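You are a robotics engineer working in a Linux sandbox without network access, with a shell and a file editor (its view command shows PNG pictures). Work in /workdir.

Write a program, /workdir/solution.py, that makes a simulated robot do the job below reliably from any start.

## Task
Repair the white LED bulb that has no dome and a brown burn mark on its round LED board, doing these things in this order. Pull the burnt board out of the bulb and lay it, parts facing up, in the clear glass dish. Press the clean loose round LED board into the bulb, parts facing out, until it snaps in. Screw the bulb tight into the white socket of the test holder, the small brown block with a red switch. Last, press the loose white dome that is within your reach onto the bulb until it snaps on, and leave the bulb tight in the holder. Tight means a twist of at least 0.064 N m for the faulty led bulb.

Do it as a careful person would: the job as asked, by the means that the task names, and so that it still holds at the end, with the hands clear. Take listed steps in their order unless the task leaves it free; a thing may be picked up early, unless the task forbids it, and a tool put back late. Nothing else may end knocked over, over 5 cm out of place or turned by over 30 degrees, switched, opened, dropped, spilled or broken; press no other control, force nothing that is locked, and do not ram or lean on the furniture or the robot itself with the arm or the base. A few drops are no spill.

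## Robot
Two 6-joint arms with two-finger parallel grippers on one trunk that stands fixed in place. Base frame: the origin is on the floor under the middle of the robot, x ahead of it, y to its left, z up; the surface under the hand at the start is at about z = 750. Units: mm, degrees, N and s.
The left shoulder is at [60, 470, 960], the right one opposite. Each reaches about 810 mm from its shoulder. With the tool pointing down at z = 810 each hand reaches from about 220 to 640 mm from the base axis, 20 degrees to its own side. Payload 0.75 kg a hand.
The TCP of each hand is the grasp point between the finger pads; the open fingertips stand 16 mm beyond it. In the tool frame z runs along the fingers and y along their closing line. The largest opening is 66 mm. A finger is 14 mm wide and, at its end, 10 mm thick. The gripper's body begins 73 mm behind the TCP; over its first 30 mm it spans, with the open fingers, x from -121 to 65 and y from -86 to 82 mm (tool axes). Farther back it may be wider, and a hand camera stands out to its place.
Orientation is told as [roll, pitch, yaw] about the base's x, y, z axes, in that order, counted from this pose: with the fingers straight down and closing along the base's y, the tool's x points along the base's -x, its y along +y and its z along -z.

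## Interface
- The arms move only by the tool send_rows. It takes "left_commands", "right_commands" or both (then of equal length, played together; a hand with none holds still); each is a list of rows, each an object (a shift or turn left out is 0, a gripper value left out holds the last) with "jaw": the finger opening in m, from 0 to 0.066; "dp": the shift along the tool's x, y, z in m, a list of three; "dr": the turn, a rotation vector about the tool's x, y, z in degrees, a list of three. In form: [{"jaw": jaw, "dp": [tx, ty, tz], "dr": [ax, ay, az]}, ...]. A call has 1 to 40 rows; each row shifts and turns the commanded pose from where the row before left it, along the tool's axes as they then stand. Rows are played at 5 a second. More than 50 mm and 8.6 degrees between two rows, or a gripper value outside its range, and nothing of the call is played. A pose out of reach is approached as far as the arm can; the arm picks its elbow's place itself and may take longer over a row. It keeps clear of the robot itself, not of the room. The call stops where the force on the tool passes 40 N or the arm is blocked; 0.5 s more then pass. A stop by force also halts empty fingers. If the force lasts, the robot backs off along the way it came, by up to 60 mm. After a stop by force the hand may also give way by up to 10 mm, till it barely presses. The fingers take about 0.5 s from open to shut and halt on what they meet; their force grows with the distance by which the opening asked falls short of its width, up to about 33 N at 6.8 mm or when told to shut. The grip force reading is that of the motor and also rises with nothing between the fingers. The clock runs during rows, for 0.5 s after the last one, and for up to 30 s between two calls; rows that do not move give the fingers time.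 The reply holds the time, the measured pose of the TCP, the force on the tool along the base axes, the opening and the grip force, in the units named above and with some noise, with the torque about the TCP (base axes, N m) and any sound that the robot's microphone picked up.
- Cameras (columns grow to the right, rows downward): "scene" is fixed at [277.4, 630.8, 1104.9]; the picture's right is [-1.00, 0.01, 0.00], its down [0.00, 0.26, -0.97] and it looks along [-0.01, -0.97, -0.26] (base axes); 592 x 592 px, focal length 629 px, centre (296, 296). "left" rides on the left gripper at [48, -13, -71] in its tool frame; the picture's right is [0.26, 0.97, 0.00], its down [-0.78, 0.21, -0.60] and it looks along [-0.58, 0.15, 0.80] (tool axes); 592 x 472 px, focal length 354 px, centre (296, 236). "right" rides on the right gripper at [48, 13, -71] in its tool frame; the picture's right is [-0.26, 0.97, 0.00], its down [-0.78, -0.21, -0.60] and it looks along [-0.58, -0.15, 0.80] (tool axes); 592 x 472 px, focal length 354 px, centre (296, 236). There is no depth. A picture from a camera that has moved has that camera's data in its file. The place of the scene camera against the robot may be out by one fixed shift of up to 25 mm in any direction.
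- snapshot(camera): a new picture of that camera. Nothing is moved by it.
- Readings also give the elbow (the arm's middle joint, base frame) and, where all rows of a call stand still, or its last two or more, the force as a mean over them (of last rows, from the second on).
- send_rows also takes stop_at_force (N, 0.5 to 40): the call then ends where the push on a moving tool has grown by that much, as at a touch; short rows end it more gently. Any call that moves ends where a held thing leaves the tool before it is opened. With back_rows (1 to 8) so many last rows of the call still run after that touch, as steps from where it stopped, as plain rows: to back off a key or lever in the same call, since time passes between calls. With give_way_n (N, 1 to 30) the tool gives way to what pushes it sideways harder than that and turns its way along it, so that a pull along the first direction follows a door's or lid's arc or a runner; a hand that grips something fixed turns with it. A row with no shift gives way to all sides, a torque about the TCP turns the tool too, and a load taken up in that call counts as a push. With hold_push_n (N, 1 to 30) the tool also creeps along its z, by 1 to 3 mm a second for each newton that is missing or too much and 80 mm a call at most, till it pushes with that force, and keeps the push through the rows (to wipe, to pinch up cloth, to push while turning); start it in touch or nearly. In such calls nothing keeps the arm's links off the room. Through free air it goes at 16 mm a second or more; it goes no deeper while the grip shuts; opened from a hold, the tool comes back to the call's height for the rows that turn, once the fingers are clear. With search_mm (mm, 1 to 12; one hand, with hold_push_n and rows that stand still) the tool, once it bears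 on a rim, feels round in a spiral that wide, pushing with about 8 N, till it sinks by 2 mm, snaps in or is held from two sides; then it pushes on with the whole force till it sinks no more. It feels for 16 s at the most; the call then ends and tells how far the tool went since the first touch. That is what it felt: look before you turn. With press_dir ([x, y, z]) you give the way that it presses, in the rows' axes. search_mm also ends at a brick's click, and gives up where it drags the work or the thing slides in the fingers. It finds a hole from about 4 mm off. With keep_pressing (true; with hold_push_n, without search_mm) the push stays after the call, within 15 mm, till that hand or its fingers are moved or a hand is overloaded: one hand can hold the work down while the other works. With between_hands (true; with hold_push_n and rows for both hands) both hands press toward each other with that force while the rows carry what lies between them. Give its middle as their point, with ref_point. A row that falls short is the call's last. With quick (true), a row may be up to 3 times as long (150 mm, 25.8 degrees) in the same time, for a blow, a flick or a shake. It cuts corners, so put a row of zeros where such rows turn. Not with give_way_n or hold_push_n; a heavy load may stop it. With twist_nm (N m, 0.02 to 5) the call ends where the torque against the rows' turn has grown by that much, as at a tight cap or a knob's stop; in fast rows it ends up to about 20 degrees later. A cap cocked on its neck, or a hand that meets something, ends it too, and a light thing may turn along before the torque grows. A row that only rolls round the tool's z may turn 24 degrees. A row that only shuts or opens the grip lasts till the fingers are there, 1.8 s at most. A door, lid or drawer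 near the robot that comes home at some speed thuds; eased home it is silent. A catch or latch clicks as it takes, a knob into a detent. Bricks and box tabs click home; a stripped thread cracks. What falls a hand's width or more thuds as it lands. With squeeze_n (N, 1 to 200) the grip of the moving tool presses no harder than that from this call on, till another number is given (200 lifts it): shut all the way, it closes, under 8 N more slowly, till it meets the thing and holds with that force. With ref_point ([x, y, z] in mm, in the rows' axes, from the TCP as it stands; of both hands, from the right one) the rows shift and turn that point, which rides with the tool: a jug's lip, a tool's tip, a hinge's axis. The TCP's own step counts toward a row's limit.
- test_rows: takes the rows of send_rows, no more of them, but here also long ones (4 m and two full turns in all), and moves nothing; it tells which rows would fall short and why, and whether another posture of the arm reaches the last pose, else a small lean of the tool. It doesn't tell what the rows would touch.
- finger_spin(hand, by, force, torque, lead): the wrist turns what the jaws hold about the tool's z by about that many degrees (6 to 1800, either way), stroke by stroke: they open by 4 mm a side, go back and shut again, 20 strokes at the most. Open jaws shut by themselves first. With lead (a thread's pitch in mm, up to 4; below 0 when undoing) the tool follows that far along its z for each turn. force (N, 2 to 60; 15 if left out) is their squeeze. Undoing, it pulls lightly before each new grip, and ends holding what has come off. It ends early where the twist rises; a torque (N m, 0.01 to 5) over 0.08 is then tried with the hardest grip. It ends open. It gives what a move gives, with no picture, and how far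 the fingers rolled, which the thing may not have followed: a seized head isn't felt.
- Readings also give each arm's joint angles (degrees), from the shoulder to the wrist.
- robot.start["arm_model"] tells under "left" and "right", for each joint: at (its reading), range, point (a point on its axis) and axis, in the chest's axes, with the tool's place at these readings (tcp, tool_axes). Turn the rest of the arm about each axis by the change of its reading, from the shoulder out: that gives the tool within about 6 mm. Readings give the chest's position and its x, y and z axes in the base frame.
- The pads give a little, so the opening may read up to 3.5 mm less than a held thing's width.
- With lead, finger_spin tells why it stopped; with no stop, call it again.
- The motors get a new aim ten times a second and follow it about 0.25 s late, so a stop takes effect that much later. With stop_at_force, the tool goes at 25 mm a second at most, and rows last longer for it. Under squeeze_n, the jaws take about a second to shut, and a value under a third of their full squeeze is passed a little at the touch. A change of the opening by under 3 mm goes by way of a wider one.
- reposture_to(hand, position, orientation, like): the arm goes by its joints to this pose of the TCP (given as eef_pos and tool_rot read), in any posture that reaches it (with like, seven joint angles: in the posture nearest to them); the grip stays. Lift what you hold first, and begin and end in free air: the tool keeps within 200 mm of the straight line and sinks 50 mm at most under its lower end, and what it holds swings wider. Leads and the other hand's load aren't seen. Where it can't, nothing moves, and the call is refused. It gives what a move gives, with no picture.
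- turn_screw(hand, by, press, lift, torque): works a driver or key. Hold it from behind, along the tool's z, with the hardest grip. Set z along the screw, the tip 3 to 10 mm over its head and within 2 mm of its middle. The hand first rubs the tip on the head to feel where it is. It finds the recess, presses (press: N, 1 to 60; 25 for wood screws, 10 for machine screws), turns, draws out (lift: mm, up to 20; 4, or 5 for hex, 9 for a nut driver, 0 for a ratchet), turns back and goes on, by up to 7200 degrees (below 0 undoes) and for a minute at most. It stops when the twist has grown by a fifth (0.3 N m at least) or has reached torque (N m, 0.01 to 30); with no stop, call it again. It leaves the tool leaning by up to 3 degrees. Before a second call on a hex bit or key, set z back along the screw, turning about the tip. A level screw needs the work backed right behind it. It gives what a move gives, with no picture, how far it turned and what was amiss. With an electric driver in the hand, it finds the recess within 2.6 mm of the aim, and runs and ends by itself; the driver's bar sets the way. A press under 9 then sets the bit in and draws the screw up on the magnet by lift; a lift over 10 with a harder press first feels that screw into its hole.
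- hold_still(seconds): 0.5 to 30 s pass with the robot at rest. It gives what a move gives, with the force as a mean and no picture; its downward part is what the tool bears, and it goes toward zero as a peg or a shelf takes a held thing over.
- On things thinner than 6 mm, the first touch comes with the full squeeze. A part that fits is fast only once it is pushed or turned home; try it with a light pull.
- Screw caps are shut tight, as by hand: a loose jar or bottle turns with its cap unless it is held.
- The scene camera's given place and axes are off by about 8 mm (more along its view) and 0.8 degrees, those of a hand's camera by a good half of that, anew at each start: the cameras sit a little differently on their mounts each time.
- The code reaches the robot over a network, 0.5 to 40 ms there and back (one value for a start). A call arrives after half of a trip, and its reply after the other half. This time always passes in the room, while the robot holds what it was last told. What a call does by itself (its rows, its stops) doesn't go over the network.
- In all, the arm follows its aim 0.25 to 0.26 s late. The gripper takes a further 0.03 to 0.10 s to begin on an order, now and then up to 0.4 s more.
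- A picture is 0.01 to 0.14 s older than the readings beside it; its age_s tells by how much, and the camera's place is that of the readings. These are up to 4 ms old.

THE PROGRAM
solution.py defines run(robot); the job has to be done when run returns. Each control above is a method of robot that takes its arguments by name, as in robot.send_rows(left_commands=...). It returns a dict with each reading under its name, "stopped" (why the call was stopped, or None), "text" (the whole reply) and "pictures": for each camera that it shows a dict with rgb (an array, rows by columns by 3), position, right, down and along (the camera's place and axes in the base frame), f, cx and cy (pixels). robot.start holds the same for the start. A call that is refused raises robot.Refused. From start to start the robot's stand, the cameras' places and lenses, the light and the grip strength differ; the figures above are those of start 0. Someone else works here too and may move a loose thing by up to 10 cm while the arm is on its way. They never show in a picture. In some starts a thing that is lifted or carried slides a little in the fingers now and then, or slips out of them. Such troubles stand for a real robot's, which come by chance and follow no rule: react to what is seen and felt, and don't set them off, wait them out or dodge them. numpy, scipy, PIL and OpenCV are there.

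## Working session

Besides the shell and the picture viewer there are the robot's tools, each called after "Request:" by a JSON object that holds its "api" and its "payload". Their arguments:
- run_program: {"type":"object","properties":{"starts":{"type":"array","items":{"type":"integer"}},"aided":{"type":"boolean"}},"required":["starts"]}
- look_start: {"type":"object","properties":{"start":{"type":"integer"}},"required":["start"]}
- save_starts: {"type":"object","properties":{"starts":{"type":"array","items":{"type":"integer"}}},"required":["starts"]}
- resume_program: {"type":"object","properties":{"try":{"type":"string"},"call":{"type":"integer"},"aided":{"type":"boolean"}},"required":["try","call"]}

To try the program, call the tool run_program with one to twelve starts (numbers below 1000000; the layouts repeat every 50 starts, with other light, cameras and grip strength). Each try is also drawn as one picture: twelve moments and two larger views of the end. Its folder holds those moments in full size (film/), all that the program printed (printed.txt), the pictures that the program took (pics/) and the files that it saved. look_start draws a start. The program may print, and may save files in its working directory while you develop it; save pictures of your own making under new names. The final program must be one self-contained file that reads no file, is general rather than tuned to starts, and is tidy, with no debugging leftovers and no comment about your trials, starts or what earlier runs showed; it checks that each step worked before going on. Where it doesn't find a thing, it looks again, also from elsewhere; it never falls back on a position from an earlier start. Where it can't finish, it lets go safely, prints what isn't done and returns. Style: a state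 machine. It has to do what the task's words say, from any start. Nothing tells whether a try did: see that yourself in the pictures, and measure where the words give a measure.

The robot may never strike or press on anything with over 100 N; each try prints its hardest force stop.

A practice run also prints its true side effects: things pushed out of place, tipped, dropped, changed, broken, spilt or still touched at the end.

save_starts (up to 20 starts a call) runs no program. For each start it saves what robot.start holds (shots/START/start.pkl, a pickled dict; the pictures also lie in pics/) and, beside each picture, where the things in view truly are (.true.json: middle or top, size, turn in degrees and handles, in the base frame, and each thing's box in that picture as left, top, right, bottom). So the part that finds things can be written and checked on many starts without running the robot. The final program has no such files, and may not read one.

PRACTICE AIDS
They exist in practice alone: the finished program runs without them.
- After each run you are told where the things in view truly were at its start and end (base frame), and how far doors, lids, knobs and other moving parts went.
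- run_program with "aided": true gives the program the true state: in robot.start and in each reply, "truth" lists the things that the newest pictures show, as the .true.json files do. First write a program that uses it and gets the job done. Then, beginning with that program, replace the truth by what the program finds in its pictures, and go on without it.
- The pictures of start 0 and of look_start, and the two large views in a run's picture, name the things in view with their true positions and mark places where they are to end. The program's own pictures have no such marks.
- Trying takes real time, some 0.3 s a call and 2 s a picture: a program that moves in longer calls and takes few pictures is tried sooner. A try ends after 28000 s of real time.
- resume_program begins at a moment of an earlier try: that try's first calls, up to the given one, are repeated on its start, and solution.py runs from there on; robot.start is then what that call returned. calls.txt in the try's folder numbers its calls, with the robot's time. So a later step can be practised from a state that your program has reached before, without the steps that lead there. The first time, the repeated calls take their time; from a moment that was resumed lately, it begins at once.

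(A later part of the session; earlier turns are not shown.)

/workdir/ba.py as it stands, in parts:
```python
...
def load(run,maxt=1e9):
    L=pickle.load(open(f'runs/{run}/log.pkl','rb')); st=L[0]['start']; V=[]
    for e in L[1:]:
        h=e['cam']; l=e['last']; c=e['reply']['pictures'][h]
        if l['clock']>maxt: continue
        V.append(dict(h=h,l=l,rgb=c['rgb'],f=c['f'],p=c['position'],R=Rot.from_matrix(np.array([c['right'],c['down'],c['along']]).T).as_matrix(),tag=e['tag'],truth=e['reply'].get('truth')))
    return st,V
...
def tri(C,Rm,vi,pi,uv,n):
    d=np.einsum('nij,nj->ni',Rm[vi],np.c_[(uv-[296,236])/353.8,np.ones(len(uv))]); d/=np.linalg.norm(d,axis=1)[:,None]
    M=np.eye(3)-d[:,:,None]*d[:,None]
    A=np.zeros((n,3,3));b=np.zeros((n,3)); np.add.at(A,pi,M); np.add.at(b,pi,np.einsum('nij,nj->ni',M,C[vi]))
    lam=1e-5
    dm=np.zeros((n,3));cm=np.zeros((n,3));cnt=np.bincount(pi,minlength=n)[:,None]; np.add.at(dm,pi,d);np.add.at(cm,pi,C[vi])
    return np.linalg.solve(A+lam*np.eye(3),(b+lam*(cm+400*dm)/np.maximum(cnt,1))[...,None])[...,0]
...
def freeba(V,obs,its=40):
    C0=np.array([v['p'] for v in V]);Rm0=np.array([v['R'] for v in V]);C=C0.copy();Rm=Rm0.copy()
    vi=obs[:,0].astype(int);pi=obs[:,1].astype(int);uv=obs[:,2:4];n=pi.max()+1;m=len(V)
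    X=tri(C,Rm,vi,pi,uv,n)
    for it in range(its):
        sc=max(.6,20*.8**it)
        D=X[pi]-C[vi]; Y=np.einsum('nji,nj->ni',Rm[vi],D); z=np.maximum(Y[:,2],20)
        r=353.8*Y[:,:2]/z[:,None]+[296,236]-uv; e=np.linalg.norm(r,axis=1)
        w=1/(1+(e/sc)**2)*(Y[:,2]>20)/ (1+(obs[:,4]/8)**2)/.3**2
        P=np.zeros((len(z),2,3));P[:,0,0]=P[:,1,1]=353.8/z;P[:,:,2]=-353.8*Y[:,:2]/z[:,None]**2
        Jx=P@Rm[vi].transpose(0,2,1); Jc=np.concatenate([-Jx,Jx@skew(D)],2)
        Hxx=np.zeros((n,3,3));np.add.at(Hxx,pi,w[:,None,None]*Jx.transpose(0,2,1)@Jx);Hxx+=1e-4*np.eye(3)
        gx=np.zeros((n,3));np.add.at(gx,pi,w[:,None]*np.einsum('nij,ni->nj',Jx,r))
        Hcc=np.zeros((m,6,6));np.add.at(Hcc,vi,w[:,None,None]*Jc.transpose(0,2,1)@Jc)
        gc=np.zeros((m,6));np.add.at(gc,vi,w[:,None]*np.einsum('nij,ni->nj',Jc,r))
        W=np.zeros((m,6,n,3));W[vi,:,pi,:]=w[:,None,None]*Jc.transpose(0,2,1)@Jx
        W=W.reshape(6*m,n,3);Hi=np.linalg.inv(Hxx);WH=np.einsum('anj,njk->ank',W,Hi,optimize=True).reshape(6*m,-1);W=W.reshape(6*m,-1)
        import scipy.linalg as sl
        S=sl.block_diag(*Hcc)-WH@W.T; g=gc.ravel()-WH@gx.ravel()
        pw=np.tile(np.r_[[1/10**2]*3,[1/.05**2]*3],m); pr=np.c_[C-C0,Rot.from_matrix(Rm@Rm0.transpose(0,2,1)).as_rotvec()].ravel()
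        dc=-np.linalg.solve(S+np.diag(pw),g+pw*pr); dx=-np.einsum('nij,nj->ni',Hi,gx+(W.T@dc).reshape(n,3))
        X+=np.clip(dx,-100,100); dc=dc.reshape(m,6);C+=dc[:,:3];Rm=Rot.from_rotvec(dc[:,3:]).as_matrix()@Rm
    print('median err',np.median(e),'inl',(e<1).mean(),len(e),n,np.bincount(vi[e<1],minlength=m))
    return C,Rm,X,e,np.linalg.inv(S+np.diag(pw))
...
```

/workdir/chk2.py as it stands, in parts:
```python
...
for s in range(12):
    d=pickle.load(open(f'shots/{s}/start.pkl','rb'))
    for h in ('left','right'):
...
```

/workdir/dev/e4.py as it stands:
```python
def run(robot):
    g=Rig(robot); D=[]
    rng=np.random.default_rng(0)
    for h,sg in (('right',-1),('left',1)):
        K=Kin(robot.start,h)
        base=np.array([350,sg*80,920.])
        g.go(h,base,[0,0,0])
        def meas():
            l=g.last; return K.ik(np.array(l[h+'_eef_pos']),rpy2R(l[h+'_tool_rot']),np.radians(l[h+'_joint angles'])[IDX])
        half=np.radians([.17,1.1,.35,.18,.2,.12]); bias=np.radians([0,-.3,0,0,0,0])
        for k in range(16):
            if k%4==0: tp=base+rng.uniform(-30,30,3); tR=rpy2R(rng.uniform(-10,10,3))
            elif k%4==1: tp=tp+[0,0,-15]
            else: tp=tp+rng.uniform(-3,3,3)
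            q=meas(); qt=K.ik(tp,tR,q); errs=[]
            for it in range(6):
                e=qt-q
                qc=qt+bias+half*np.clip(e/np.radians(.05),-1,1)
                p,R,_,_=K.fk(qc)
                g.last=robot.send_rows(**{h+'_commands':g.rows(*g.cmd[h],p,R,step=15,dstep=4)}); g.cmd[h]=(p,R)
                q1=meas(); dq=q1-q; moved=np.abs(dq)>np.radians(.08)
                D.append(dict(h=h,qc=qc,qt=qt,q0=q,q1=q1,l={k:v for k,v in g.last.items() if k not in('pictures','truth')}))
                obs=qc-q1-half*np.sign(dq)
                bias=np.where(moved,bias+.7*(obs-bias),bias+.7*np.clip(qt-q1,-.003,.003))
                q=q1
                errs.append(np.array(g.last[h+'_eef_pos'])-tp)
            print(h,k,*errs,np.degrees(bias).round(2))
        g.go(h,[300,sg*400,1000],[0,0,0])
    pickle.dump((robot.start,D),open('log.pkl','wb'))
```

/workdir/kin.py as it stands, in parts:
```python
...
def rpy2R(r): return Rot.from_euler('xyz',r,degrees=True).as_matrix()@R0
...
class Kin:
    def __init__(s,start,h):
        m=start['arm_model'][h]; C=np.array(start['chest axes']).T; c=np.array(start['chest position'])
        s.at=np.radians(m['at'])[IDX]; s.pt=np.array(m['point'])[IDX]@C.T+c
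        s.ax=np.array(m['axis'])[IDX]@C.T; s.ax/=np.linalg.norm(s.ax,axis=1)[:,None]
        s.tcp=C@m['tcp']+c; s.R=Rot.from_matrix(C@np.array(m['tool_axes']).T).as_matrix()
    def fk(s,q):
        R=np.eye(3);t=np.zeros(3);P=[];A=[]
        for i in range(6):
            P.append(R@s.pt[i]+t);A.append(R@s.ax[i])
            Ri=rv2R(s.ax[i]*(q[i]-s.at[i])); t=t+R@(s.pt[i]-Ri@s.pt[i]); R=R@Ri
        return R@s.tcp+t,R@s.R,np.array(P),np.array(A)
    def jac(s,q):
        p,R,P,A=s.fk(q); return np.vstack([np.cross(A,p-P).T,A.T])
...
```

```bash
cd /workdir; cat > an4.py <<'E'
from kin import *
np.set_printoptions(precision=2,suppress=True,linewidth=220)
st,D=pickle.load(open(f'runs/007_start3/log.pkl','rb'))
K=Kin(st,'right');pp=None
for i,d in enumerate(D[:96]):
    l=d['l'];pc,Rc,_,_=K.fk(d['qc'])
    if pp is not None and (42<=i<50 or 66<=i<90):
        tau=K.jac(d['q1']).T@np.r_[np.array(l['right_ft_force'])/1000,l['right_moment']]
        print(i,'t%.1f'%l['clock'],'dcmd',pc-pp,'c-m',pc-l['right_eef_pos'],'F',l['right_ft_force'],'qc-q',np.degrees(d['qc']-d['q1'])[:3],'dq',np.degrees(d['q1']-d['q0'])[:3],tau[:3], [k for k in l if k not in D[0]['l']])
    pp=pc
E
python3 an4.py
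```

```text
42 t38.3 dcmd [-1.79  0.14  1.53] c-m [-2.18 -0.34 10.91] F [16.5, 16.0, -0.6] qc-q [ 0.26 -1.71  0.69] dq [ 0.09 -0.3   0.05] [-1.01 -0.95 -6.04] []
43 t39.0 dcmd [-0.18  1.25 -2.75] c-m [-1.06  1.11  7.86] F [10.2, 10.6, -0.4] qc-q [ 0.25 -1.24  0.47] dq [ 0.15 -0.23  0.33] [-0.41 -0.06 -3.33] []
44 t39.8 dcmd [ -0.33   1.71 -14.77] c-m [ 0.01  1.23 -4.01] F [-12.7, -14.5, -2.4] qc-q [ 0.04  0.65 -0.31] dq [ 0.22  0.37 -0.04] [0.17 1.89 5.53] []
45 t40.7 dcmd [ 4.2  -2.82 19.95] c-m [ 3.72 -0.89 14.14] F [4.0, 6.0, -6.1] qc-q [-0.38 -1.44 -0.44] dq [-0.04 -0.23  0.04] [ 0.38  2.43 -0.44] []
46 t41.6 dcmd [ -1.27  -0.4  -18.03] c-m [ 1.25 -0.79 -5.29] F [-4.4, -5.2, 0.4] qc-q [-0.21  0.9  -0.44] dq [-0.26 -0.1  -0.11] [-0.05  0.05  1.62] []
47 t42.4 dcmd [ -2.03   0.56 -13.65] c-m [-0.49  0.27 -6.04] F [-6.4, -7.2, 1.5] qc-q [ 0.08  1.04 -0.52] dq [0.13 1.51 0.04] [ 0.06 -0.35  2.02] []
48 t44.0 dcmd [-10.76  19.01  56.18] c-m [-0.04  0.68  9.84] F [14.2, 16.1, 1.6] qc-q [ 0.04 -1.25  0.14] dq [ -1.13 -10.72  10.05] [-0.58 -0.68 -5.74] []
49 t44.8 dcmd [0.68 5.12 6.84] c-m [ 1.14  3.91 13.68] F [5.0, 3.6, -4.1] qc-q [ 0.32 -1.2  -0.66] dq [ 0.26 -0.39  0.05] [-0.76  2.27  0.04] []
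66 t59.0 dcmd [ -0.28  -3.14 -13.58] c-m [ 0.34 -1.64 -9.69] F [2.7, 3.8, 7.0] qc-q [-0.28  0.97  0.32] dq [0.01 0.15 0.3 ] [ 0.18 -3.12 -3.01] []
67 t59.8 dcmd [ 0.72 -0.11  1.86] c-m [ 0.46 -0.36 -4.54] F [-10.7, -11.7, -2.6] qc-q [-0.12  0.67 -0.2 ] dq [-0.24  0.38  0.04] [0.51 1.31 4.74] []
68 t61.0 dcmd [-0.51  2.7  21.4 ] c-m [ 0.85  2.74 13.57] F [2.9, 1.4, -7.0] qc-q [ 0.14 -1.36 -0.38] dq [ 0.17 -0.37 -0.09] [-0.7   3.08  1.08] []
69 t61.9 dcmd [ -0.01  -2.13 -22.04] c-m [ 0.04 -0.49 -9.47] F [0.4, 1.7, 5.4] qc-q [-0.13  1.    0.22] dq [-0.07 -0.1   0.01] [ 0.41 -2.24 -1.65] []
70 t62.6 dcmd [ -2.7   -1.41 -14.12] c-m [-1.26 -0.39 -8.79] F [-6.1, -7.5, 0.5] qc-q [0.14 0.97 0.1 ] dq [0.   1.7  0.07] [-0.01 -0.26  2.17] []
71 t63.8 dcmd [ 4.23  4.42 30.35] c-m [ 0.68  2.33 11.36] F [10.4, 11.5, -1.0] qc-q [ 0.08 -1.08 -0.39] dq [ 0.07 -1.2  -0.02] [-0.5   0.3  -3.69] []
72 t65.3 dcmd [-13.37  29.09  -2.5 ] c-m [-0.19  2.52 -4.64] F [-13.2, -18.6, -4.5] qc-q [ 0.15  1.18 -1.13] dq [  7.01   8.74 -17.83] [0.14 2.25 6.18] []
73 t66.3 dcmd [ 1.61  0.75 17.62] c-m [ 0.53  1.58 10.38] F [-4.9, -5.4, -7.0] qc-q [-0.03 -0.87 -0.54] dq [-0.09  0.34 -1.09] [0.53 3.42 3.44] []
74 t67.0 dcmd [-1.96 -0.49 12.17] c-m [-1.54  0.49 10.95] F [15.1, 20.9, 4.0] qc-q [ 0.23 -1.5   0.44] dq [ 0.11 -1.31 -0.01] [-0.18 -1.7  -6.5 ] []
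75 t68.2 dcmd [  2.31  -1.77 -25.86] c-m [ 0.68 -1.09 -8.01] F [0.6, 0.4, 4.4] qc-q [-0.15  0.84  0.12] dq [0.05 0.52 0.44] [-0.11 -2.06 -1.26] []
76 t68.9 dcmd [-0.06  1.14  1.13] c-m [ 1.12 -0.04 -3.48] F [-13.8, -19.7, -6.3] qc-q [-0.25  0.64 -0.42] dq [-0.    0.49 -0.18] [0.01 3.07 6.88] []
77 t69.9 dcmd [-0.1  -2.24 15.76] c-m [-0.07 -1.18 12.29] F [13.5, 20.6, 1.6] qc-q [-0.07 -1.63  0.4 ] dq [-0.24  0.02 -0.03] [ 0.37 -0.97 -5.92] []
78 t71.0 dcmd [ -1.85   1.68 -34.43] c-m [-3.12  0.3  -8.44] F [3.7, 4.3, 5.9] qc-q [0.31 0.75 0.36] dq [0.06 0.19 2.28] [-0.31 -2.72 -2.65] []
79 t71.8 dcmd [-2.54  0.53  0.47] c-m [-3.06  1.74 -4.27] F [-9.8, -14.4, -3.0] qc-q [ 0.19  0.59 -0.17] dq [0.19 0.27 0.28] [-0.17  1.64  4.7 ] []
80 t72.7 dcmd [ 5.4   2.16 24.16] c-m [ 0.54  0.99 14.98] F [-2.1, -3.3, -8.0] qc-q [-0.1  -1.65 -0.08] dq [-0.13 -0.04 -0.9 ] [-0.1   3.77  2.86] []
81 t73.4 dcmd [-2.59 -2.04 -5.45] c-m [-1.85  0.75 12.44] F [15.2, 20.1, 1.5] qc-q [ 0.15 -1.73  0.55] dq [0.04 0.03 0.52] [-0.43 -1.08 -6.13] []
82 t74.2 dcmd [-1.56 -1.17  0.27] c-m [-1.61  0.38 12.31] F [8.2, 13.0, -2.9] qc-q [ 0.01 -1.64  0.41] dq [ 0.   -0.17  0.22] [ 0.38  0.59 -3.33] []
83 t75.1 dcmd [  3.59   2.51 -15.95] c-m [ 0.38  0.59 -3.34] F [-3.9, -5.7, -0.3] qc-q [-0.01  0.53 -0.27] dq [ 0.01  0.07 -0.1 ] [-0.05  0.6   2.02] []
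84 t76.1 dcmd [-1.08 -5.46 15.42] c-m [ 0.49 -0.87 11.77] F [14.3, 20.1, 0.2] qc-q [-0.11 -1.42  0.14] dq [-0.16 -0.34  0.56] [-0.14 -0.95 -6.22] []
85 t77.0 dcmd [  1.     4.89 -16.39] c-m [ 1.3   3.83 -5.02] F [-11.5, -15.9, -2.3] qc-q [ 0.02  1.07 -0.89] dq [ 0.13 -0.12  0.12] [0.17 2.18 5.92] []
86 t77.8 dcmd [  1.68  -0.21 -11.92] c-m [ 1.88  1.52 -5.44] F [-11.0, -14.4, -1.2] qc-q [-0.17  1.12 -0.9 ] dq [-0.2   1.74 -0.77] [0.36 1.38 4.89] []
87 t78.7 dcmd [-2.69 -1.13 23.26] c-m [-1.01  0.69 13.12] F [14.2, 19.4, 0.6] qc-q [ 0.07 -1.58  0.16] dq [ 0.16 -0.46 -0.11] [-0.21 -0.96 -5.89] []
88 t79.5 dcmd [ 0.66 -2.03  1.43] c-m [ 0.45 -0.14 12.66] F [15.0, 20.7, 2.3] qc-q [-0.17 -1.8   0.61] dq [-0.14 -0.42  0.36] [-0.21 -1.59 -6.51] []
89 t80.2 dcmd [-1.34  1.22  2.67] c-m [-0.89  0.78 11.92] F [13.4, 19.9, 0.4] qc-q [ 0.13 -1.52  0.28] dq [ 0.09 -0.62  0.4 ] [ 0.21 -0.54 -5.6 ] []
```

```bash
cd /workdir; cat > grid.py <<'E'
from kin import *
def proj(c,P):
    D=np.atleast_2d(P)-c['position']; z=D@c['along']; return np.c_[c['cx']+c['f']*(D@c['right'])/z,c['cy']+c['f']*(D@c['down'])/z]
out=[]
for s,h,ax in [(0,'left',0),(15,'left',0),(21,'right',1),(1,'right',1)]:
    d=pickle.load(open(f'shots/{s}/start.pkl','rb')); c=d['pictures']['scene']; p=np.array(d[h+'_eef_pos']);R=rpy2R(d[h+'_tool_rot'])
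    S=3.5
    a,z=np.meshgrid(np.arange(-160,120,1/S*1.2),np.arange(-220,40,1/S*1.2))
    P=p+a.reshape(-1,1)*R[:,ax]+z.reshape(-1,1)*R[:,2]
    uv=proj(c,P).astype(np.float32).reshape(a.shape+(2,))
    im=cv2.remap((255*(c['rgb'][...,::-1]/255.)**.7).astype(np.uint8),uv[...,0],uv[...,1],cv2.INTER_CUBIC)
    for k in range(-160,120,20):
        x=int((k+160)*S/1.2); cv2.line(im,(x,0),(x,2000),(0,200,0) if k else (0,0,255),1); cv2.putText(im,str(k),(x,12),0,.4,(0,0,0))
    for k in range(-220,40,20):
        y=int((k+220)*S/1.2); cv2.line(im,(0,y),(2000,y),(0,200,0) if k else (0,0,255),1); cv2.putText(im,str(k),(0,y),0,.4,(0,0,0))
    out.append(im)
cv2.imwrite('v/m.png',np.vstack([np.hstack(out[:2]),np.hstack(out[2:])]))
E
python3 grid.py
```

```text
(no output)
```

View /workdir/v/m.png

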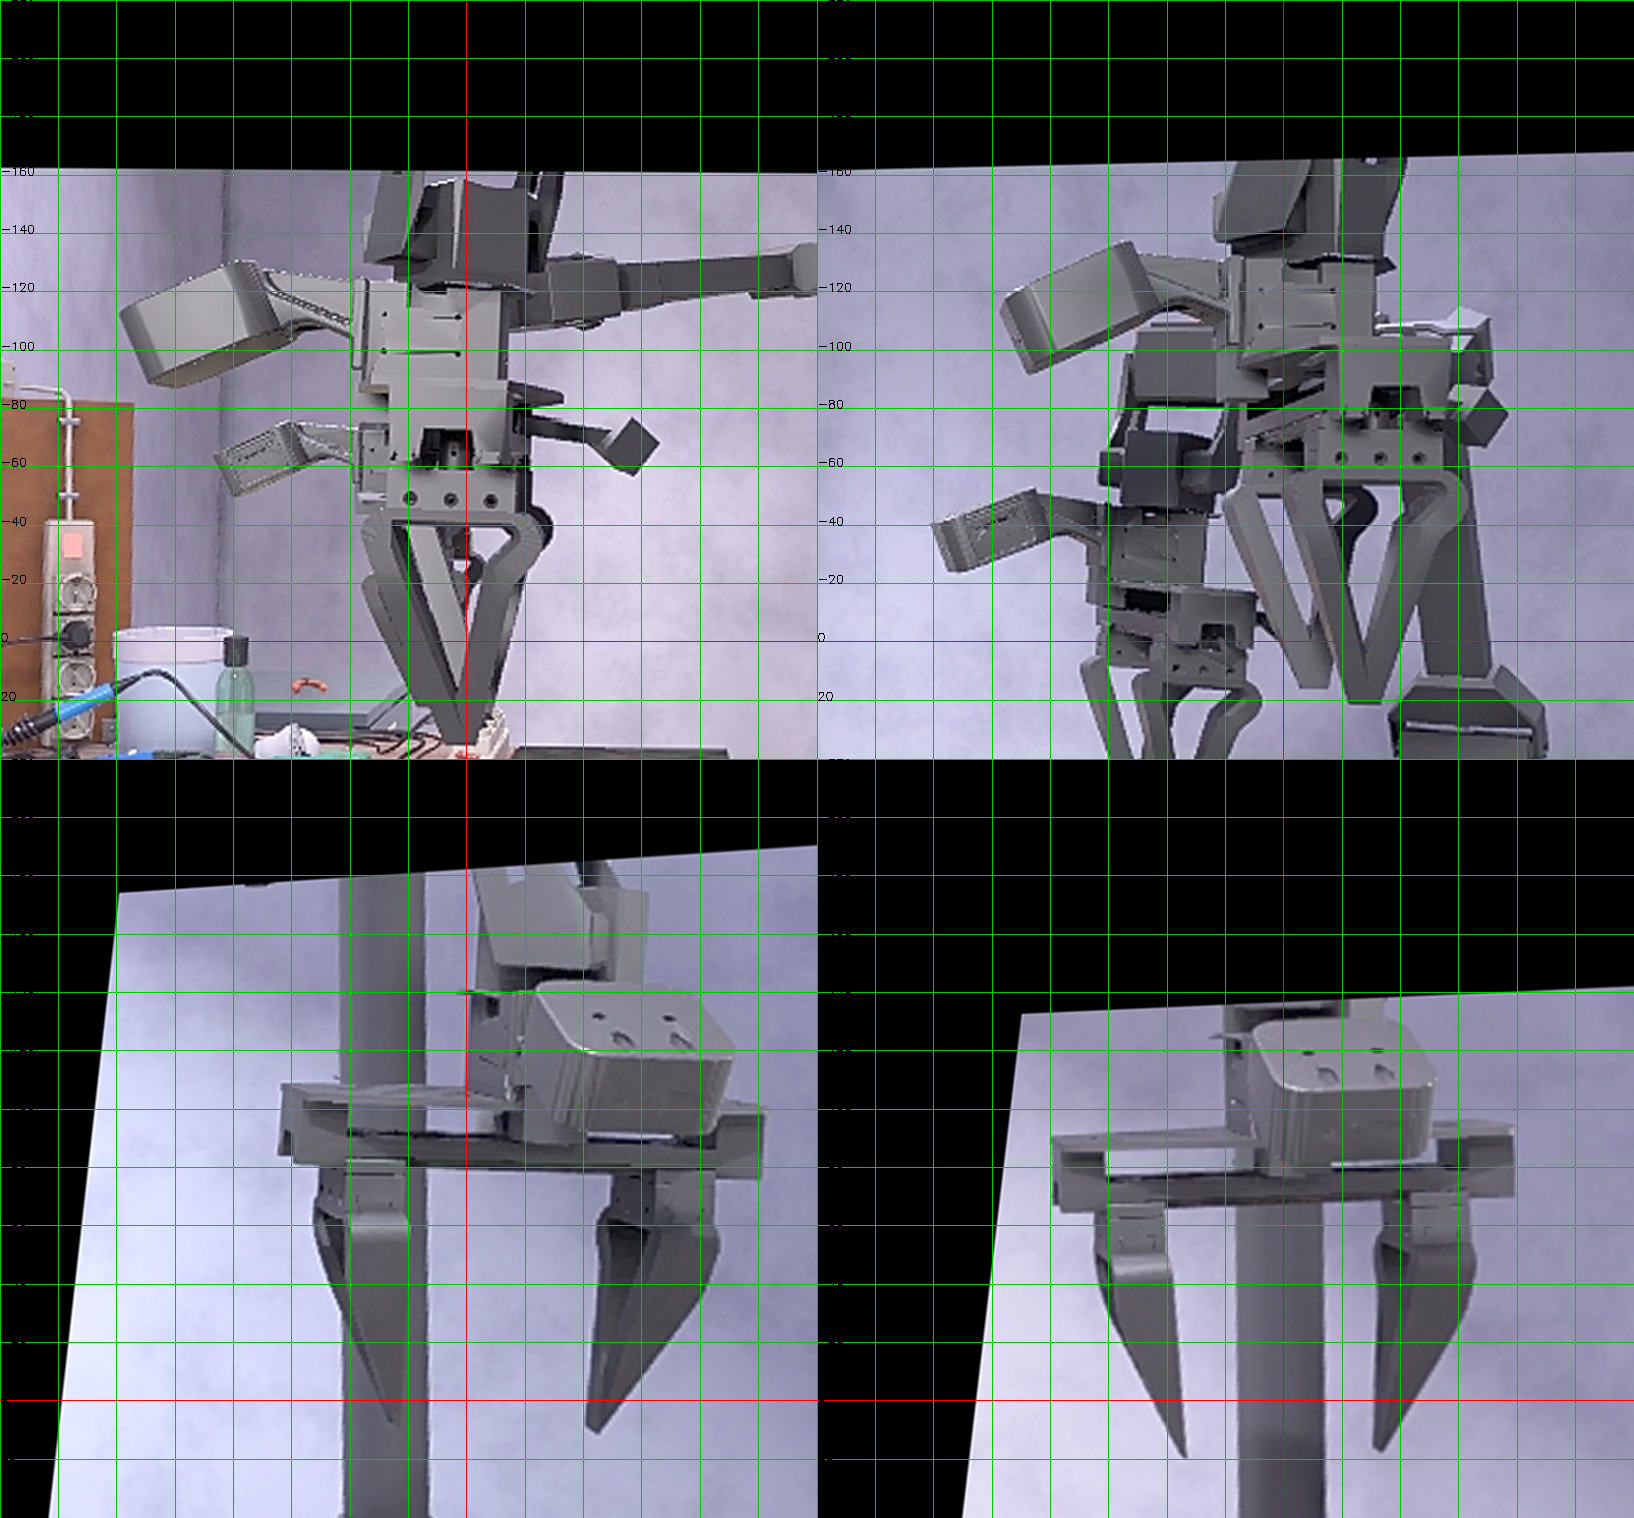

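```bash
mkdir -p /workdir/src; cd /workdir; cat > src/a_geometry.py <<'E'
from dataclasses import dataclass, field

import cv2
import numpy as np
from scipy import ndimage
from scipy.optimize import least_squares
from scipy.spatial import cKDTree
from scipy.spatial.transform import Rotation

# ---------------------------------------------------------------------------
# Geometry (mm; radians unless a name or a call says degrees)
# ---------------------------------------------------------------------------
EX, EY, UP = np.eye(3)
TOOL_DOWN = np.diag([-1.0, 1.0, -1.0])
rad, deg, norm = np.radians, np.degrees, np.linalg.norm


class Trouble(Exception):
    """A step did not work; the state machine decides how to go on."""


def turn(vector):
    return cv2.Rodrigues(np.asarray(vector, float))[0]


def turn_vector(matrix):
    return Rotation.from_matrix(matrix).as_rotvec()


def skew(v):
    return np.cross(np.eye(3), np.asarray(v)[..., None, :])


def unit(v):
    return v / norm(v, axis=-1, keepdims=True)


def wrap(angle):
    return (angle + np.pi) % (2 * np.pi) - np.pi


def heading(angle):
    return np.stack([np.cos(angle), np.sin(angle), np.zeros_like(angle)], -1)


def bearing(v):
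    return np.arctan2(v[1], v[0])


def tool_axes(camera_side, lean=0.0):
    """Fingers down, the hand's camera toward a bearing, the wrist leaning to that side."""
    return turn(UP * (camera_side + np.pi)) @ turn(-EY * lean) @ TOOL_DOWN


@dataclass
class Pose:
    p: np.ndarray
    R: np.ndarray = field(default_factory=lambda: np.eye(3))

    def __matmul__(self, other):
        return Pose(self.p + self.R @ other.p, self.R @ other.R)

    def inverse(self):
        return Pose(-self.R.T @ self.p, self.R.T)

    def place(self, points):
        return np.asarray(points, float) @ self.R.T + self.p

    def shifted(self, shift):
        return Pose(self.p + shift, self.R)

    def toward(self, other, part):
        swing = turn_vector(other.R @ self.R.T)
        return Pose(self.p + part * (other.p - self.p), turn(part * swing) @ self.R)

    def gap(self, other):
        """Distance in mm and angle in degrees to another pose."""
        return norm(other.p - self.p), deg(norm(turn_vector(other.R @ self.R.T)))

    @property
    def tilt(self):
        return deg(np.arccos(np.clip(self.R[2, 2], -1, 1)))
E
cat > src/b_arm.py <<'E'


# ---------------------------------------------------------------------------
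# Arms
# ---------------------------------------------------------------------------
JAW_OPEN = 66.0
JOINT_LOW = rad([-170, -85, 8, -170, -100, -170])
JOINT_HIGH = rad([170, 79, 160, 170, 123, 170])
FRICTION_BAND = rad([0.15, 1.05, 0.33, 0.16, 0.18, 0.1])
ROW_MM, ROW_DEG, ROWS_PER_CALL = 48.0, 8.2, 40


class Chain:
    """Kinematics of one arm: waist, shoulder, elbow and a roll-pitch-roll wrist."""

    def __init__(self, start, hand):
        model = start["arm_model"][hand]
        points = np.array(model["point"])
        self.shoulder = points[1] + start["chest position"]
        self.upper = norm(points[3] - points[1])
        self.fore = norm(points[5] - points[3])
        self.hand = norm(model["tcp"] - points[5])
        self.mirror = np.sign(model["axis"][0][2])

    def frames(self, q):
        """The tool's pose, and a point and the direction of each joint's axis."""
        waist = turn(UP * q[0])
        elbow = self.shoulder + self.upper * waist @ [np.sin(q[1]), 0, np.cos(q[1])]
        fore = waist @ turn(EY * (q[1] + q[2]))
        wrist = elbow + self.fore * fore[:, 2]
        rolled = fore @ turn(UP * q[3])
        tool = rolled @ turn(EY * q[4]) @ turn(UP * q[5])
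        points = np.array([self.shoulder, self.shoulder, elbow, wrist, wrist, wrist])
        axes = np.array([UP, waist[:, 1], waist[:, 1], fore[:, 2], rolled[:, 1], tool[:, 2]])
        return Pose(wrist + self.hand * tool[:, 2], tool), points, axes

    def forward(self, q):
        return self.frames(q)[0]

    def jacobian(self, q, point):
        _, points, axes = self.frames(q)
        return np.vstack([np.cross(axes, point - points).T, axes.T])

    def inverse(self, pose, near):
        """Joint angles for a pose, with the wrist posture that is nearest to `near`."""
        reach = pose.p - self.hand * pose.R[:, 2] - self.shoulder
        cosine = (reach @ reach - self.upper ** 2 - self.fore ** 2) / (2 * self.upper * self.fore)
        elbow = np.arccos(np.clip(cosine, -1, 1))
        shoulder = np.arctan2(norm(reach[:2]), reach[2]) - np.arctan2(
            self.fore * np.sin(elbow), self.upper + self.fore * np.cos(elbow))
        waist = bearing(reach)
        rest = (turn(UP * waist) @ turn(EY * (shoulder + elbow))).T @ pose.R
        roll, pitch = bearing(rest[:, 2]), np.arccos(np.clip(rest[2, 2], -1, 1))
        if abs(wrap(roll - near[3])) > np.pi / 2:
            roll, pitch = wrap(roll + np.pi), -pitch
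        spin = bearing((turn(UP * roll) @ turn(EY * pitch)).T @ rest[:, 0])
        return np.array([waist, shoulder, elbow, roll, pitch, spin])


def within_limits(q):
    return bool(np.all(q >= JOINT_LOW) and np.all(q <= JOINT_HIGH))


@dataclass
class View:
    """A picture with the pose of its camera (x right, y down, z along)."""
    rgb: np.ndarray
    f: float
    centre: np.ndarray
    camera: Pose
    arm: "Arm" = None
    joints: np.ndarray = None
    width: float = JAW_OPEN

    def project(self, points):
        local = (np.asarray(points, float) - self.camera.p) @ self.camera.R
        return self.centre - 0.5 + self.f * local[..., :2] / np.maximum(local[..., 2:], 1.0)

    def rays(self, pixels):
        flat = (np.asarray(pixels, float) + 0.5 - self.centre) / self.f
        return unit(np.concatenate([flat, np.ones_like(flat[..., :1])], -1) @ self.camera.R.T)

    def on_level(self, pixels, z):
        rays = self.rays(pixels)
        return self.camera.p + rays * (z - self.camera.p[2]) / np.minimum(rays[..., 2:], -1e-3)


def make_view(picture):
    axes = np.array([picture["right"], picture["down"], picture["along"]]).T
    camera = Pose(np.array(picture["position"], float), Rotation.from_matrix(axes).as_matrix())
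    return View(np.asarray(picture["rgb"]), picture["f"], np.array([picture["cx"], picture["cy"]]), camera)


class Rig:
    """The robot and its latest readings."""

    def __init__(self, robot):
        self.robot = robot
        self.readings = robot.start

    def call(self, control, **arguments):
        try:
            self.readings = getattr(self.robot, control)(**arguments)
        except self.robot.Refused as refusal:
            raise Trouble(f"{control} was refused: {refusal}") from None
        return self.readings


class Arm:
    """One arm in calibrated coordinates: true joint angles are the readings plus `offsets`."""

    def __init__(self, rig, hand):
        self.rig, self.hand = rig, hand
        self.chain = Chain(rig.robot.start, hand)
        self.offsets = np.zeros(6)
        self.bias = np.zeros(6)
        self.jaw = self.width
        self.command = self.read_pose()
        camera = self.command.inverse() @ make_view(rig.robot.start["pictures"][hand]).camera
        self.mount = camera

    def reading(self, name):
        return self.rig.readings[f"{self.hand}_{name}"]

    def read_pose(self):
        axes = Rotation.from_euler("xyz", self.reading("tool_rot"), degrees=True).as_matrix()
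        return Pose(np.array(self.reading("eef_pos"), float), axes @ TOOL_DOWN)

    def read_joints(self):
        forearm_roll = rad(self.reading("joint angles")[4]) * self.chain.mirror
        return self.chain.inverse(self.read_pose(), [0, 0, 0, forearm_roll])

    @property
    def joints(self):
        return self.read_joints() + self.offsets

    @property
    def pose(self):
        return self.chain.forward(self.joints)

    @property
    def width(self):
        return float(self.reading("width"))

    @property
    def force(self):
        return np.array(self.reading("ft_force"), float)

    def solve(self, pose):
        """Joint angles for a true pose with the forearm upright, or None out of reach."""
        q = self.chain.inverse(pose, np.zeros(6))
        return q if within_limits(q - self.offsets) else None

    def look(self):
        view = make_view(self.rig.robot.snapshot(camera=self.hand)["pictures"][self.hand])
        view.arm, view.joints, view.width = self, self.read_joints(), self.width
        view.camera = self.pose @ self.mount
        return view

    def send(self, poses, **options):
        """Play commanded poses, one row each. Returns the reason of a stop, if there was one."""
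        for first in range(0, len(poses), ROWS_PER_CALL):
            rows, before = [], self.command
            for pose in poses[first:first + ROWS_PER_CALL]:
                step = before.inverse() @ pose
                rows.append({"jaw": self.jaw / 1000, "dp": (step.p / 1000).round(7).tolist(),
                             "dr": deg(turn_vector(step.R)).round(5).tolist()})
                before = pose
            stopped = self.rig.call("send_rows", **{f"{self.hand}_commands": rows}, **options)["stopped"]
            self.command = self.read_pose() if stopped else before
            if stopped:
                return stopped
        return None

    def follow(self, path, step=30.0, **options):
        """Play a path of true joint angles; each moving joint is led by its friction."""
        poses, last = [], self.joints
        for q in path:
            lead = FRICTION_BAND * np.clip((q - last) / rad(0.05), -1, 1)
            aim = np.clip(q - self.offsets + self.bias + lead, JOINT_LOW - rad(3), JOINT_HIGH + rad(2))
            before, pose = (poses or [self.command])[-1], self.chain.forward(aim)
            distance, angle = before.gap(pose)
            count = int(np.ceil(max(distance / min(step, ROW_MM), angle / ROW_DEG, 0.1)))
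            poses += [before.toward(pose, (k + 1) / count) for k in range(count)]
            last = q
        return self.send(poses, **options)

    def line(self, goal, step):
        """Joint angles along the straight way to a true pose."""
        start, q = self.pose, self.joints
        distance, angle = start.gap(goal)
        count = int(np.ceil(max(distance / step, angle / 6.0, 0.1)))
        path = []
        for k in range(count):
            q = self.chain.inverse(start.toward(goal, (k + 1) / count), q)
            path.append(q)
        if not within_limits(path[-1] - self.offsets):
            raise Trouble(f"the {self.hand} hand cannot reach its goal")
        return path

    def swing(self, goal):
        """Joint angles along the straight way in joint space to a true pose."""
        start, end = self.joints, self.solve(goal)
        if end is None:
            raise Trouble(f"the {self.hand} hand cannot reach its goal")
        count = int(np.ceil(max(self.pose.gap(goal)[0] / 30, np.abs(end - start).max() / rad(6), 0.1)))
        return [start + (end - start) * (k + 1) / count for k in range(count)]

    def go(self, path, step=45.0, **options):
        stopped = self.follow(path, step, **options)
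        if stopped:
            raise Trouble(f"the {self.hand} hand was stopped: {stopped}")

    def move(self, goal, step=25.0):
        self.go(self.line(goal, step))

    def settle(self, goal, across=0.6, height=1.0, tries=10):
        """Bring the tool to a true pose against the joints' friction. Returns the miss."""
        for _ in range(tries):
            miss = goal.p - self.pose.p
            if norm(miss[:2]) < across and abs(miss[2]) < height and self.pose.gap(goal)[1] < 0.8:
                break
            before = self.joints
            wanted = self.chain.inverse(goal, before)
            self.go([wanted])
            asked, went = wanted - before, self.joints - before
            driven = np.abs(asked) > rad(0.05)
            gain = np.where(went * np.sign(asked) > rad(0.05), 0.7, 1.0)
            self.bias += np.where(driven, gain, 0.5) * np.clip(asked - went, -rad(0.6), rad(0.6))
        return goal.p - self.pose.p

    def rest(self, rows=1):
        self.send([self.command] * rows)

    def grip(self, width, **options):
        self.jaw = float(np.clip(width, 0, JAW_OPEN))
        return self.send([self.command] * 2, **options)
E
cat > src/c_calibration.py <<'E'


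# ---------------------------------------------------------------------------
# Self-calibration: joint offsets and camera mounts from overlapping pictures
# ---------------------------------------------------------------------------
TABLE_GUESS = 750.0
PARAMETER_SPREAD = np.r_[rad([1.0, 1.0, 1.0, 4.0, 4.0, 4.0]), [3.5] * 3, rad([0.4] * 3)]
READING_SPREAD = np.r_[[0.3] * 3, rad([0.05] * 3)]
FINGER_HULL = np.array([[x * w, y, z] for x in (-1, 1) for w, z, ys in
                        ((5, 16, (0, 3)), (31, -48, (4, 26)), (31, -58, (4, 26))) for y in ys], float)


def finger_mask(view, grow):
    """Pixels that the hand's own fingers may cover, widened by `grow` pixels."""
    mask = np.zeros(view.rgb.shape[:2], np.uint8)
    if view.arm is None:
        return mask > 0
    inside = View(view.rgb, view.f, view.centre, view.arm.mount)
    for side in (-1, 1):
        corners = inside.project((FINGER_HULL + EY * view.width / 2) * [1, side, 1])
        cv2.fillConvexPoly(mask, cv2.convexHull(corners.round().astype(np.int32)), 1)
    return cv2.dilate(mask, cv2.getStructuringElement(cv2.MORPH_ELLIPSE, (2 * grow + 1,) * 2)) > 0


def find_features(view):
    grey = cv2.cvtColor(view.rgb, cv2.COLOR_RGB2GRAY).astype(np.float32)
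    stretched = (255 * np.clip(np.log((grey + 8) / 20) / np.log(263 / 20), 0, 1)).astype(np.uint8)
    sift = cv2.SIFT_create(1500, contrastThreshold=0.012, enable_precise_upscale=True)
    keys, descriptors = sift.detectAndCompute(stretched, (~finger_mask(view, 16)).astype(np.uint8))
    if descriptors is None:
        return np.zeros((0, 3)), np.zeros((0, 128), np.float32)
    spots = np.array([(*key.pt, key.size) for key in keys])
    return spots, np.sqrt(descriptors / descriptors.sum(1, keepdims=True))


def match_pair(view_a, features_a, view_b, features_b):
    """Index pairs of features that look alike and agree with one camera motion."""
    (spots_a, look_a), (spots_b, look_b) = features_a, features_b
    if min(len(spots_a), len(spots_b)) < 15:
        return []
    distance = np.sqrt(np.maximum(2 - 2 * look_a @ look_b.T, 0))
    rows, best = np.arange(len(distance)), distance.argmin(1)
    two = np.partition(distance, 1, axis=1)
    a = rows[(two[:, 0] < 0.8 * two[:, 1]) & (distance.argmin(0)[best] == rows)]
    b = best[a]
    across = np.cross(view_a.rays(spots_a[a, :2]), view_b.rays(spots_b[b, :2]))
    apart = np.abs(unit(across) @ (view_a.camera.p - view_b.camera.p))
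    keep = (apart < 70) & (norm(spots_a[a, :2] - spots_b[b, :2], axis=1) > 2)
    a, b = a[keep], b[keep]
    if len(a) < 14:
        return []
    flat_a, flat_b = ((s[:, :2] + 0.5 - v.centre) / v.f for s, v in ((spots_a[a], view_a), (spots_b[b], view_b)))
    _, agree = cv2.findEssentialMat(flat_a, flat_b, np.eye(3), cv2.RANSAC, 0.999, 1.0 / view_a.f)
    if agree is None or agree.sum() < 12:
        return []
    return list(zip(a[agree.ravel() > 0], b[agree.ravel() > 0]))


def find_tracks(views):
    """Sightings as rows of (view, point, column, row, size)."""
    features = [find_features(view) for view in views]
    parent = {}

    def root(node):
        while parent.setdefault(node, node) != node:
            parent[node] = node = parent[parent[node]]
        return node

    for i, view in enumerate(views):
        for j in range(i):
            for a, b in match_pair(view, features[i], views[j], features[j]):
                parent[root((i, a))] = root((j, b))
    groups = {}
    for node in list(parent):
        groups.setdefault(root(node), []).append(node)
    tracks = [g for g in groups.values() if len({i for i, _ in g}) == len(g)]
    return np.array([(i, n, *features[i][0][k]) for n, g in enumerate(tracks) for i, k in g]).reshape(-1, 5)


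def sum_by(index, values, count):
    total = np.zeros((count,) + values.shape[1:])
    np.add.at(total, index, values)
    return total


class Calibration:
    """Bundle adjustment of the cameras' poses, tied to the arms' models and to a level bench."""

    def __init__(self, arms, views):
        self.arms, self.views = arms, views
        self.given_mounts = [arm.mount for arm in arms]
        self.parameters = np.zeros((len(arms), 12))
        self.table = TABLE_GUESS
        seen = find_tracks(views)
        if len(seen) < 200:
            raise Trouble("the pictures have too little in common to calibrate the arms")
        self.view_of, self.point_of = seen[:, 0].astype(int), seen[:, 1].astype(int)
        self.pixels, self.trust = seen[:, 2:4], 1 / (0.3 ** 2 * (1 + (seen[:, 4] / 6) ** 2))
        self.points = self.triangulate()
        self.errors = None
        for step in range(36):
            self.improve(max(0.6, 30 * 0.8 ** step), max(1.0, 30 * 0.85 ** step))

    def triangulate(self):
        rays = np.zeros((len(self.pixels), 3))
        for i, view in enumerate(self.views):
            rays[self.view_of == i] = view.rays(self.pixels[self.view_of == i])
        origins = np.array([view.camera.p for view in self.views])[self.view_of]
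        weights = np.eye(3) - rays[:, :, None] * rays[:, None] + 0.003 * np.outer(UP, UP)
        anchors = origins + rays * (self.table - origins[:, 2:]) / np.minimum(rays[:, 2:], -0.2)
        count = self.point_of.max() + 1
        return np.linalg.solve(sum_by(self.point_of, weights, count),
                               sum_by(self.point_of, weights @ anchors[..., None], count))[..., 0]

    def model_terms(self, normal, gradient):
        """Add the ties between each camera pose and its arm's model, and the models' priors."""
        first = 6 * len(self.views)
        for i, view in enumerate(self.views):
            arm = view.arm
            q = view.joints + arm.offsets
            tool = arm.chain.forward(q)
            expected = tool @ arm.mount
            miss = np.r_[view.camera.p - expected.p, turn_vector(view.camera.R @ expected.R.T)] / READING_SPREAD
            slope = np.zeros((6, len(gradient)))
            slope[:, 6 * i:6 * i + 6] = np.eye(6)
            column = first + 12 * self.arms.index(arm)
            slope[:, column:column + 6] = -arm.chain.jacobian(q, expected.p)
            slope[:, column + 6:column + 12] = -np.kron(np.eye(2), tool.R)
            slope /= READING_SPREAD[:, None]
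            weight = 1 / (1 + miss @ miss / 50)
            normal += weight * slope.T @ slope
            gradient += weight * slope.T @ miss
        priors = np.r_[np.tile(PARAMETER_SPREAD, len(self.arms)), 5.0] ** -2
        normal[first:, first:] += np.diag(priors)
        gradient[first:] += priors * np.r_[self.parameters.ravel(), self.table - TABLE_GUESS]

    def improve(self, pixel_scale, level_scale):
        """One robust Gauss-Newton step, with the points eliminated."""
        views, points = len(self.views), len(self.points)
        axes = np.array([view.camera.R for view in self.views])[self.view_of]
        f = np.array([view.f for view in self.views])[self.view_of, None]
        centres = np.array([view.centre for view in self.views])[self.view_of] - 0.5
        offset = self.points[self.point_of] - np.array([view.camera.p for view in self.views])[self.view_of]
        local = np.einsum("nji,nj->ni", axes, offset)
        depth = np.maximum(local[:, 2:], 20.0)
        miss = centres + f * local[:, :2] / depth - self.pixels
        self.errors = norm(miss, axis=1)
        weight = (self.trust * (local[:, 2] > 20) / (1 + (self.errors / pixel_scale) ** 2))[:, None, None]
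        lens = np.concatenate([np.broadcast_to(np.eye(2), (len(f), 2, 2)), -(local[:, :2] / depth)[..., None]], 2)
        by_point = (f / depth)[..., None] * lens @ axes.transpose(0, 2, 1)
        by_view = np.concatenate([-by_point, by_point @ skew(offset)], 2)
        point_t, view_t = weight * by_point.transpose(0, 2, 1), weight * by_view.transpose(0, 2, 1)

        size = 6 * views + self.parameters.size + 1
        normal, gradient = np.zeros((size, size)), np.zeros(size)
        for i, block in enumerate(sum_by(self.view_of, view_t @ by_view, views)):
            normal[6 * i:6 * i + 6, 6 * i:6 * i + 6] = block
        gradient[:6 * views] = sum_by(self.view_of, view_t @ miss[..., None], views).ravel()
        point_normal = sum_by(self.point_of, point_t @ by_point, points) + 1e-4 * np.eye(3)
        point_gradient = sum_by(self.point_of, point_t @ miss[..., None], points)[..., 0]
        link = np.zeros((size, points, 3))
        link[:6 * views].reshape(views, 6, points, 3)[self.view_of, :, self.point_of] = view_t @ by_point

        height = self.points[:, 2] - self.table
        level = 0.1 / (1 + (height / (2 * level_scale)) ** 2) ** 2 / level_scale ** 2
        point_normal[:, 2, 2] += level
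        point_gradient[:, 2] += level * height
        link[-1, :, 2] = -level
        normal[-1, -1] += level.sum()
        gradient[-1] -= level @ height
        self.model_terms(normal, gradient)

        spread = np.linalg.inv(point_normal)
        reduced = np.einsum("anj,njk->ank", link, spread, optimize=True).reshape(size, -1)
        link = link.reshape(size, -1)
        change = -np.linalg.solve(normal - reduced @ link.T, gradient - reduced @ point_gradient.ravel())
        pull = point_gradient + (change @ link).reshape(points, 3)
        self.points -= np.clip(np.einsum("nij,nj->ni", spread, pull), -100, 100)
        for view, step in zip(self.views, change[:6 * views].reshape(views, 6)):
            view.camera = Pose(view.camera.p + step[:3], turn(step[3:]) @ view.camera.R)
        self.parameters += change[6 * views:-1].reshape(-1, 12)
        self.table += change[-1]
        for arm, given, values in zip(self.arms, self.given_mounts, self.parameters):
            arm.offsets = values[:6].copy()
            arm.mount = Pose(given.p + values[6:9], turn(values[9:]) @ given.R)
E
cat > dev/rec.py <<'E'


# ---- development recorder
import pickle, os
np.set_printoptions(precision=1, suppress=True, linewidth=220)
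class Recorder:
    def __init__(s, robot): s.r=robot; s.start=robot.start; s.Refused=robot.Refused; s.log=[]
    def __getattr__(s, n):
        def f(**k):
            r=getattr(s.r,n)(**k); s.log.append((n,k,r)); return r
        return f
    def dump(s, **extra): pickle.dump(dict(start=s.start,log=s.log,**extra),open('log.pkl','wb'))
def truth(robot):
    T={t['name']:t for t in robot.start.get('truth',[])}
    for n,k,r in robot.log: T.update({t['name']:t for t in r.get('truth',[])})
    return T
E
cat > dev/e5.py <<'E'
# x, y (toward own side), z, roll(outward), pitch, yaw
SURVEY=[(290,170,1010,0,22,0),(340,30,960,-15,18,25),(400,120,930,0,-5,-20),(330,90,920,25,10,-60),
        (380,220,950,-25,20,40),(330,150,900,-10,-15,75),(390,60,900,-35,-10,-10),(420,200,1000,10,30,-35),(300,230,930,0,0,0)]
def spose(arm,s):
    m=-arm.chain.mirror
    x,y,z,r,p,w=s
    return Pose(np.array([x,m*y,z],float),Rotation.from_euler('xyz',[m*r,p,m*w],degrees=True).as_matrix()@TOOL_DOWN)
def run(robot):
    robot=Recorder(robot); rig=Rig(robot); L,R=Arm(rig,'left'),Arm(rig,'right')
    park=(280,380,1000,0,0,0)
    L.go(L.swing(spose(L,park)))
    views=[]
    for a in (R,L):
        for s in SURVEY:
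            g=spose(a,s); a.go(a.swing(g)); a.rest(); views.append(a.look())
            print(a.hand,s,a.pose.p-g.p,a.pose.gap(g)[1].round(1),deg(a.joints),rig.readings['clock'])
        a.go(a.swing(spose(a,park)))
    robot.dump()
E
cat src/[abc]_*.py dev/rec.py dev/e5.py > solution.py
cat > t.py <<'E'
exec(open('solution.py').read())
class Rb: pass
rb=Rb(); rb.start=pickle.load(open('shots/0/start.pkl','rb'))
rig=Rig(rb)
for h in ('left','right'):
    a=Arm(rig,h); print(a.chain.upper,a.chain.fore,a.chain.hand,deg(a.joints),a.reading('joint angles'),a.pose.gap(a.read_pose()))
    for s in SURVEY: print(s,deg(a.chain.inverse(spose(a,s),np.zeros(6))))
E
python3 t.py
```

```text
305.8016841026223 300.0199660022646 199.72228218203395 [-53.4  35.5  48.5   0.   96.9 -53.4] [53.3, 24.3, 0.0, 59.7, 0.1, 96.9, 53.2] (np.float64(2.428351918216984e-13), np.float64(6.020232525702105e-15))
(290, 170, 1010, 0, 22, 0) [-44.5  25.3  72.7 -15.4  97.9 -44.5]
(340, 30, 960, -15, 18, 25) [-49.7  38.   63.1 -22.3  69.9 -71. ]
(400, 120, 930, 0, -5, -20) [-46.8  36.6  68.2   2.4  70.8 -27.4]
(330, 90, 920, 25, 10, -60) [-64.7  43.2  63.2  24.2  86.1  -6.8]
(380, 220, 950, -25, 20, 40) [-24.9  14.7 102.2 -35.4  52.5 -50. ]
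(330, 150, 900, -10, -15, 75) [ -58.2   30.5   85.9   19.2   67.6 -139.9]
(390, 60, 900, -35, -10, -10) [-42.2  34.9  85.1 -40.1  39.5  -2.1]
(420, 200, 1000, 10, 30, -35) [-40.1  55.7  26.9   9.4 127.6   1.3]
(300, 230, 930, 0, 0, 0) [-45.   12.9 102.4   0.   64.7 -45. ]
305.8078808664028 299.9910832008178 199.7132694639993 [32.2 20.4 78.7 -0.1 81.5 32.1] [32.1, 9.1, 0.0, 90.0, 0.0, 81.6, 31.9] (np.float64(1.2710574864626038e-13), np.float64(3.3274338865709473e-15))
(290, 170, 1010, 0, 22, 0) [44.5 25.3 72.7 15.4 97.9 44.5]
(340, 30, 960, -15, 18, 25) [49.7 38.  63.1 22.3 69.9 71. ]
(400, 120, 930, 0, -5, -20) [46.8 36.6 68.2 -2.4 70.8 27.4]
(330, 90, 920, 25, 10, -60) [ 64.7  43.2  63.2 -24.2  86.1   6.8]
(380, 220, 950, -25, 20, 40) [ 24.9  14.7 102.2  35.5  52.5  50. ]
(330, 150, 900, -10, -15, 75) [ 58.2  30.5  85.9 -19.2  67.6 139.9]
(390, 60, 900, -35, -10, -10) [42.2 34.9 85.1 40.1 39.5  2.1]
(420, 200, 1000, 10, 30, -35) [ 40.1  55.7  26.9  -9.4 127.6  -1.3]
(300, 230, 930, 0, 0, 0) [ 45.   12.9 102.4   0.   64.7  45. ]
```

```bash
cd /workdir; sed -i 's/(420,200,1000,10,30,-35)/(400,200,990,10,18,-35)/; s/(300,230,930,0,0,0)\]/(300,230,930,0,0,0),(400,140,890,-20,-25,10)]/' dev/e5.py; cat src/[abc]_*.py dev/rec.py dev/e5.py > solution.py; python3 t.py | tail -3
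```

```text
(400, 200, 990, 10, 18, -35) [ 42.   40.4  52.6  -8.1 105.9   4.5]
(300, 230, 930, 0, 0, 0) [ 45.   12.9 102.4   0.   64.7  45. ]
(400, 140, 890, -20, -25, 10) [ 47.9  25.2 100.8 -21.4  25.   70.6]
```

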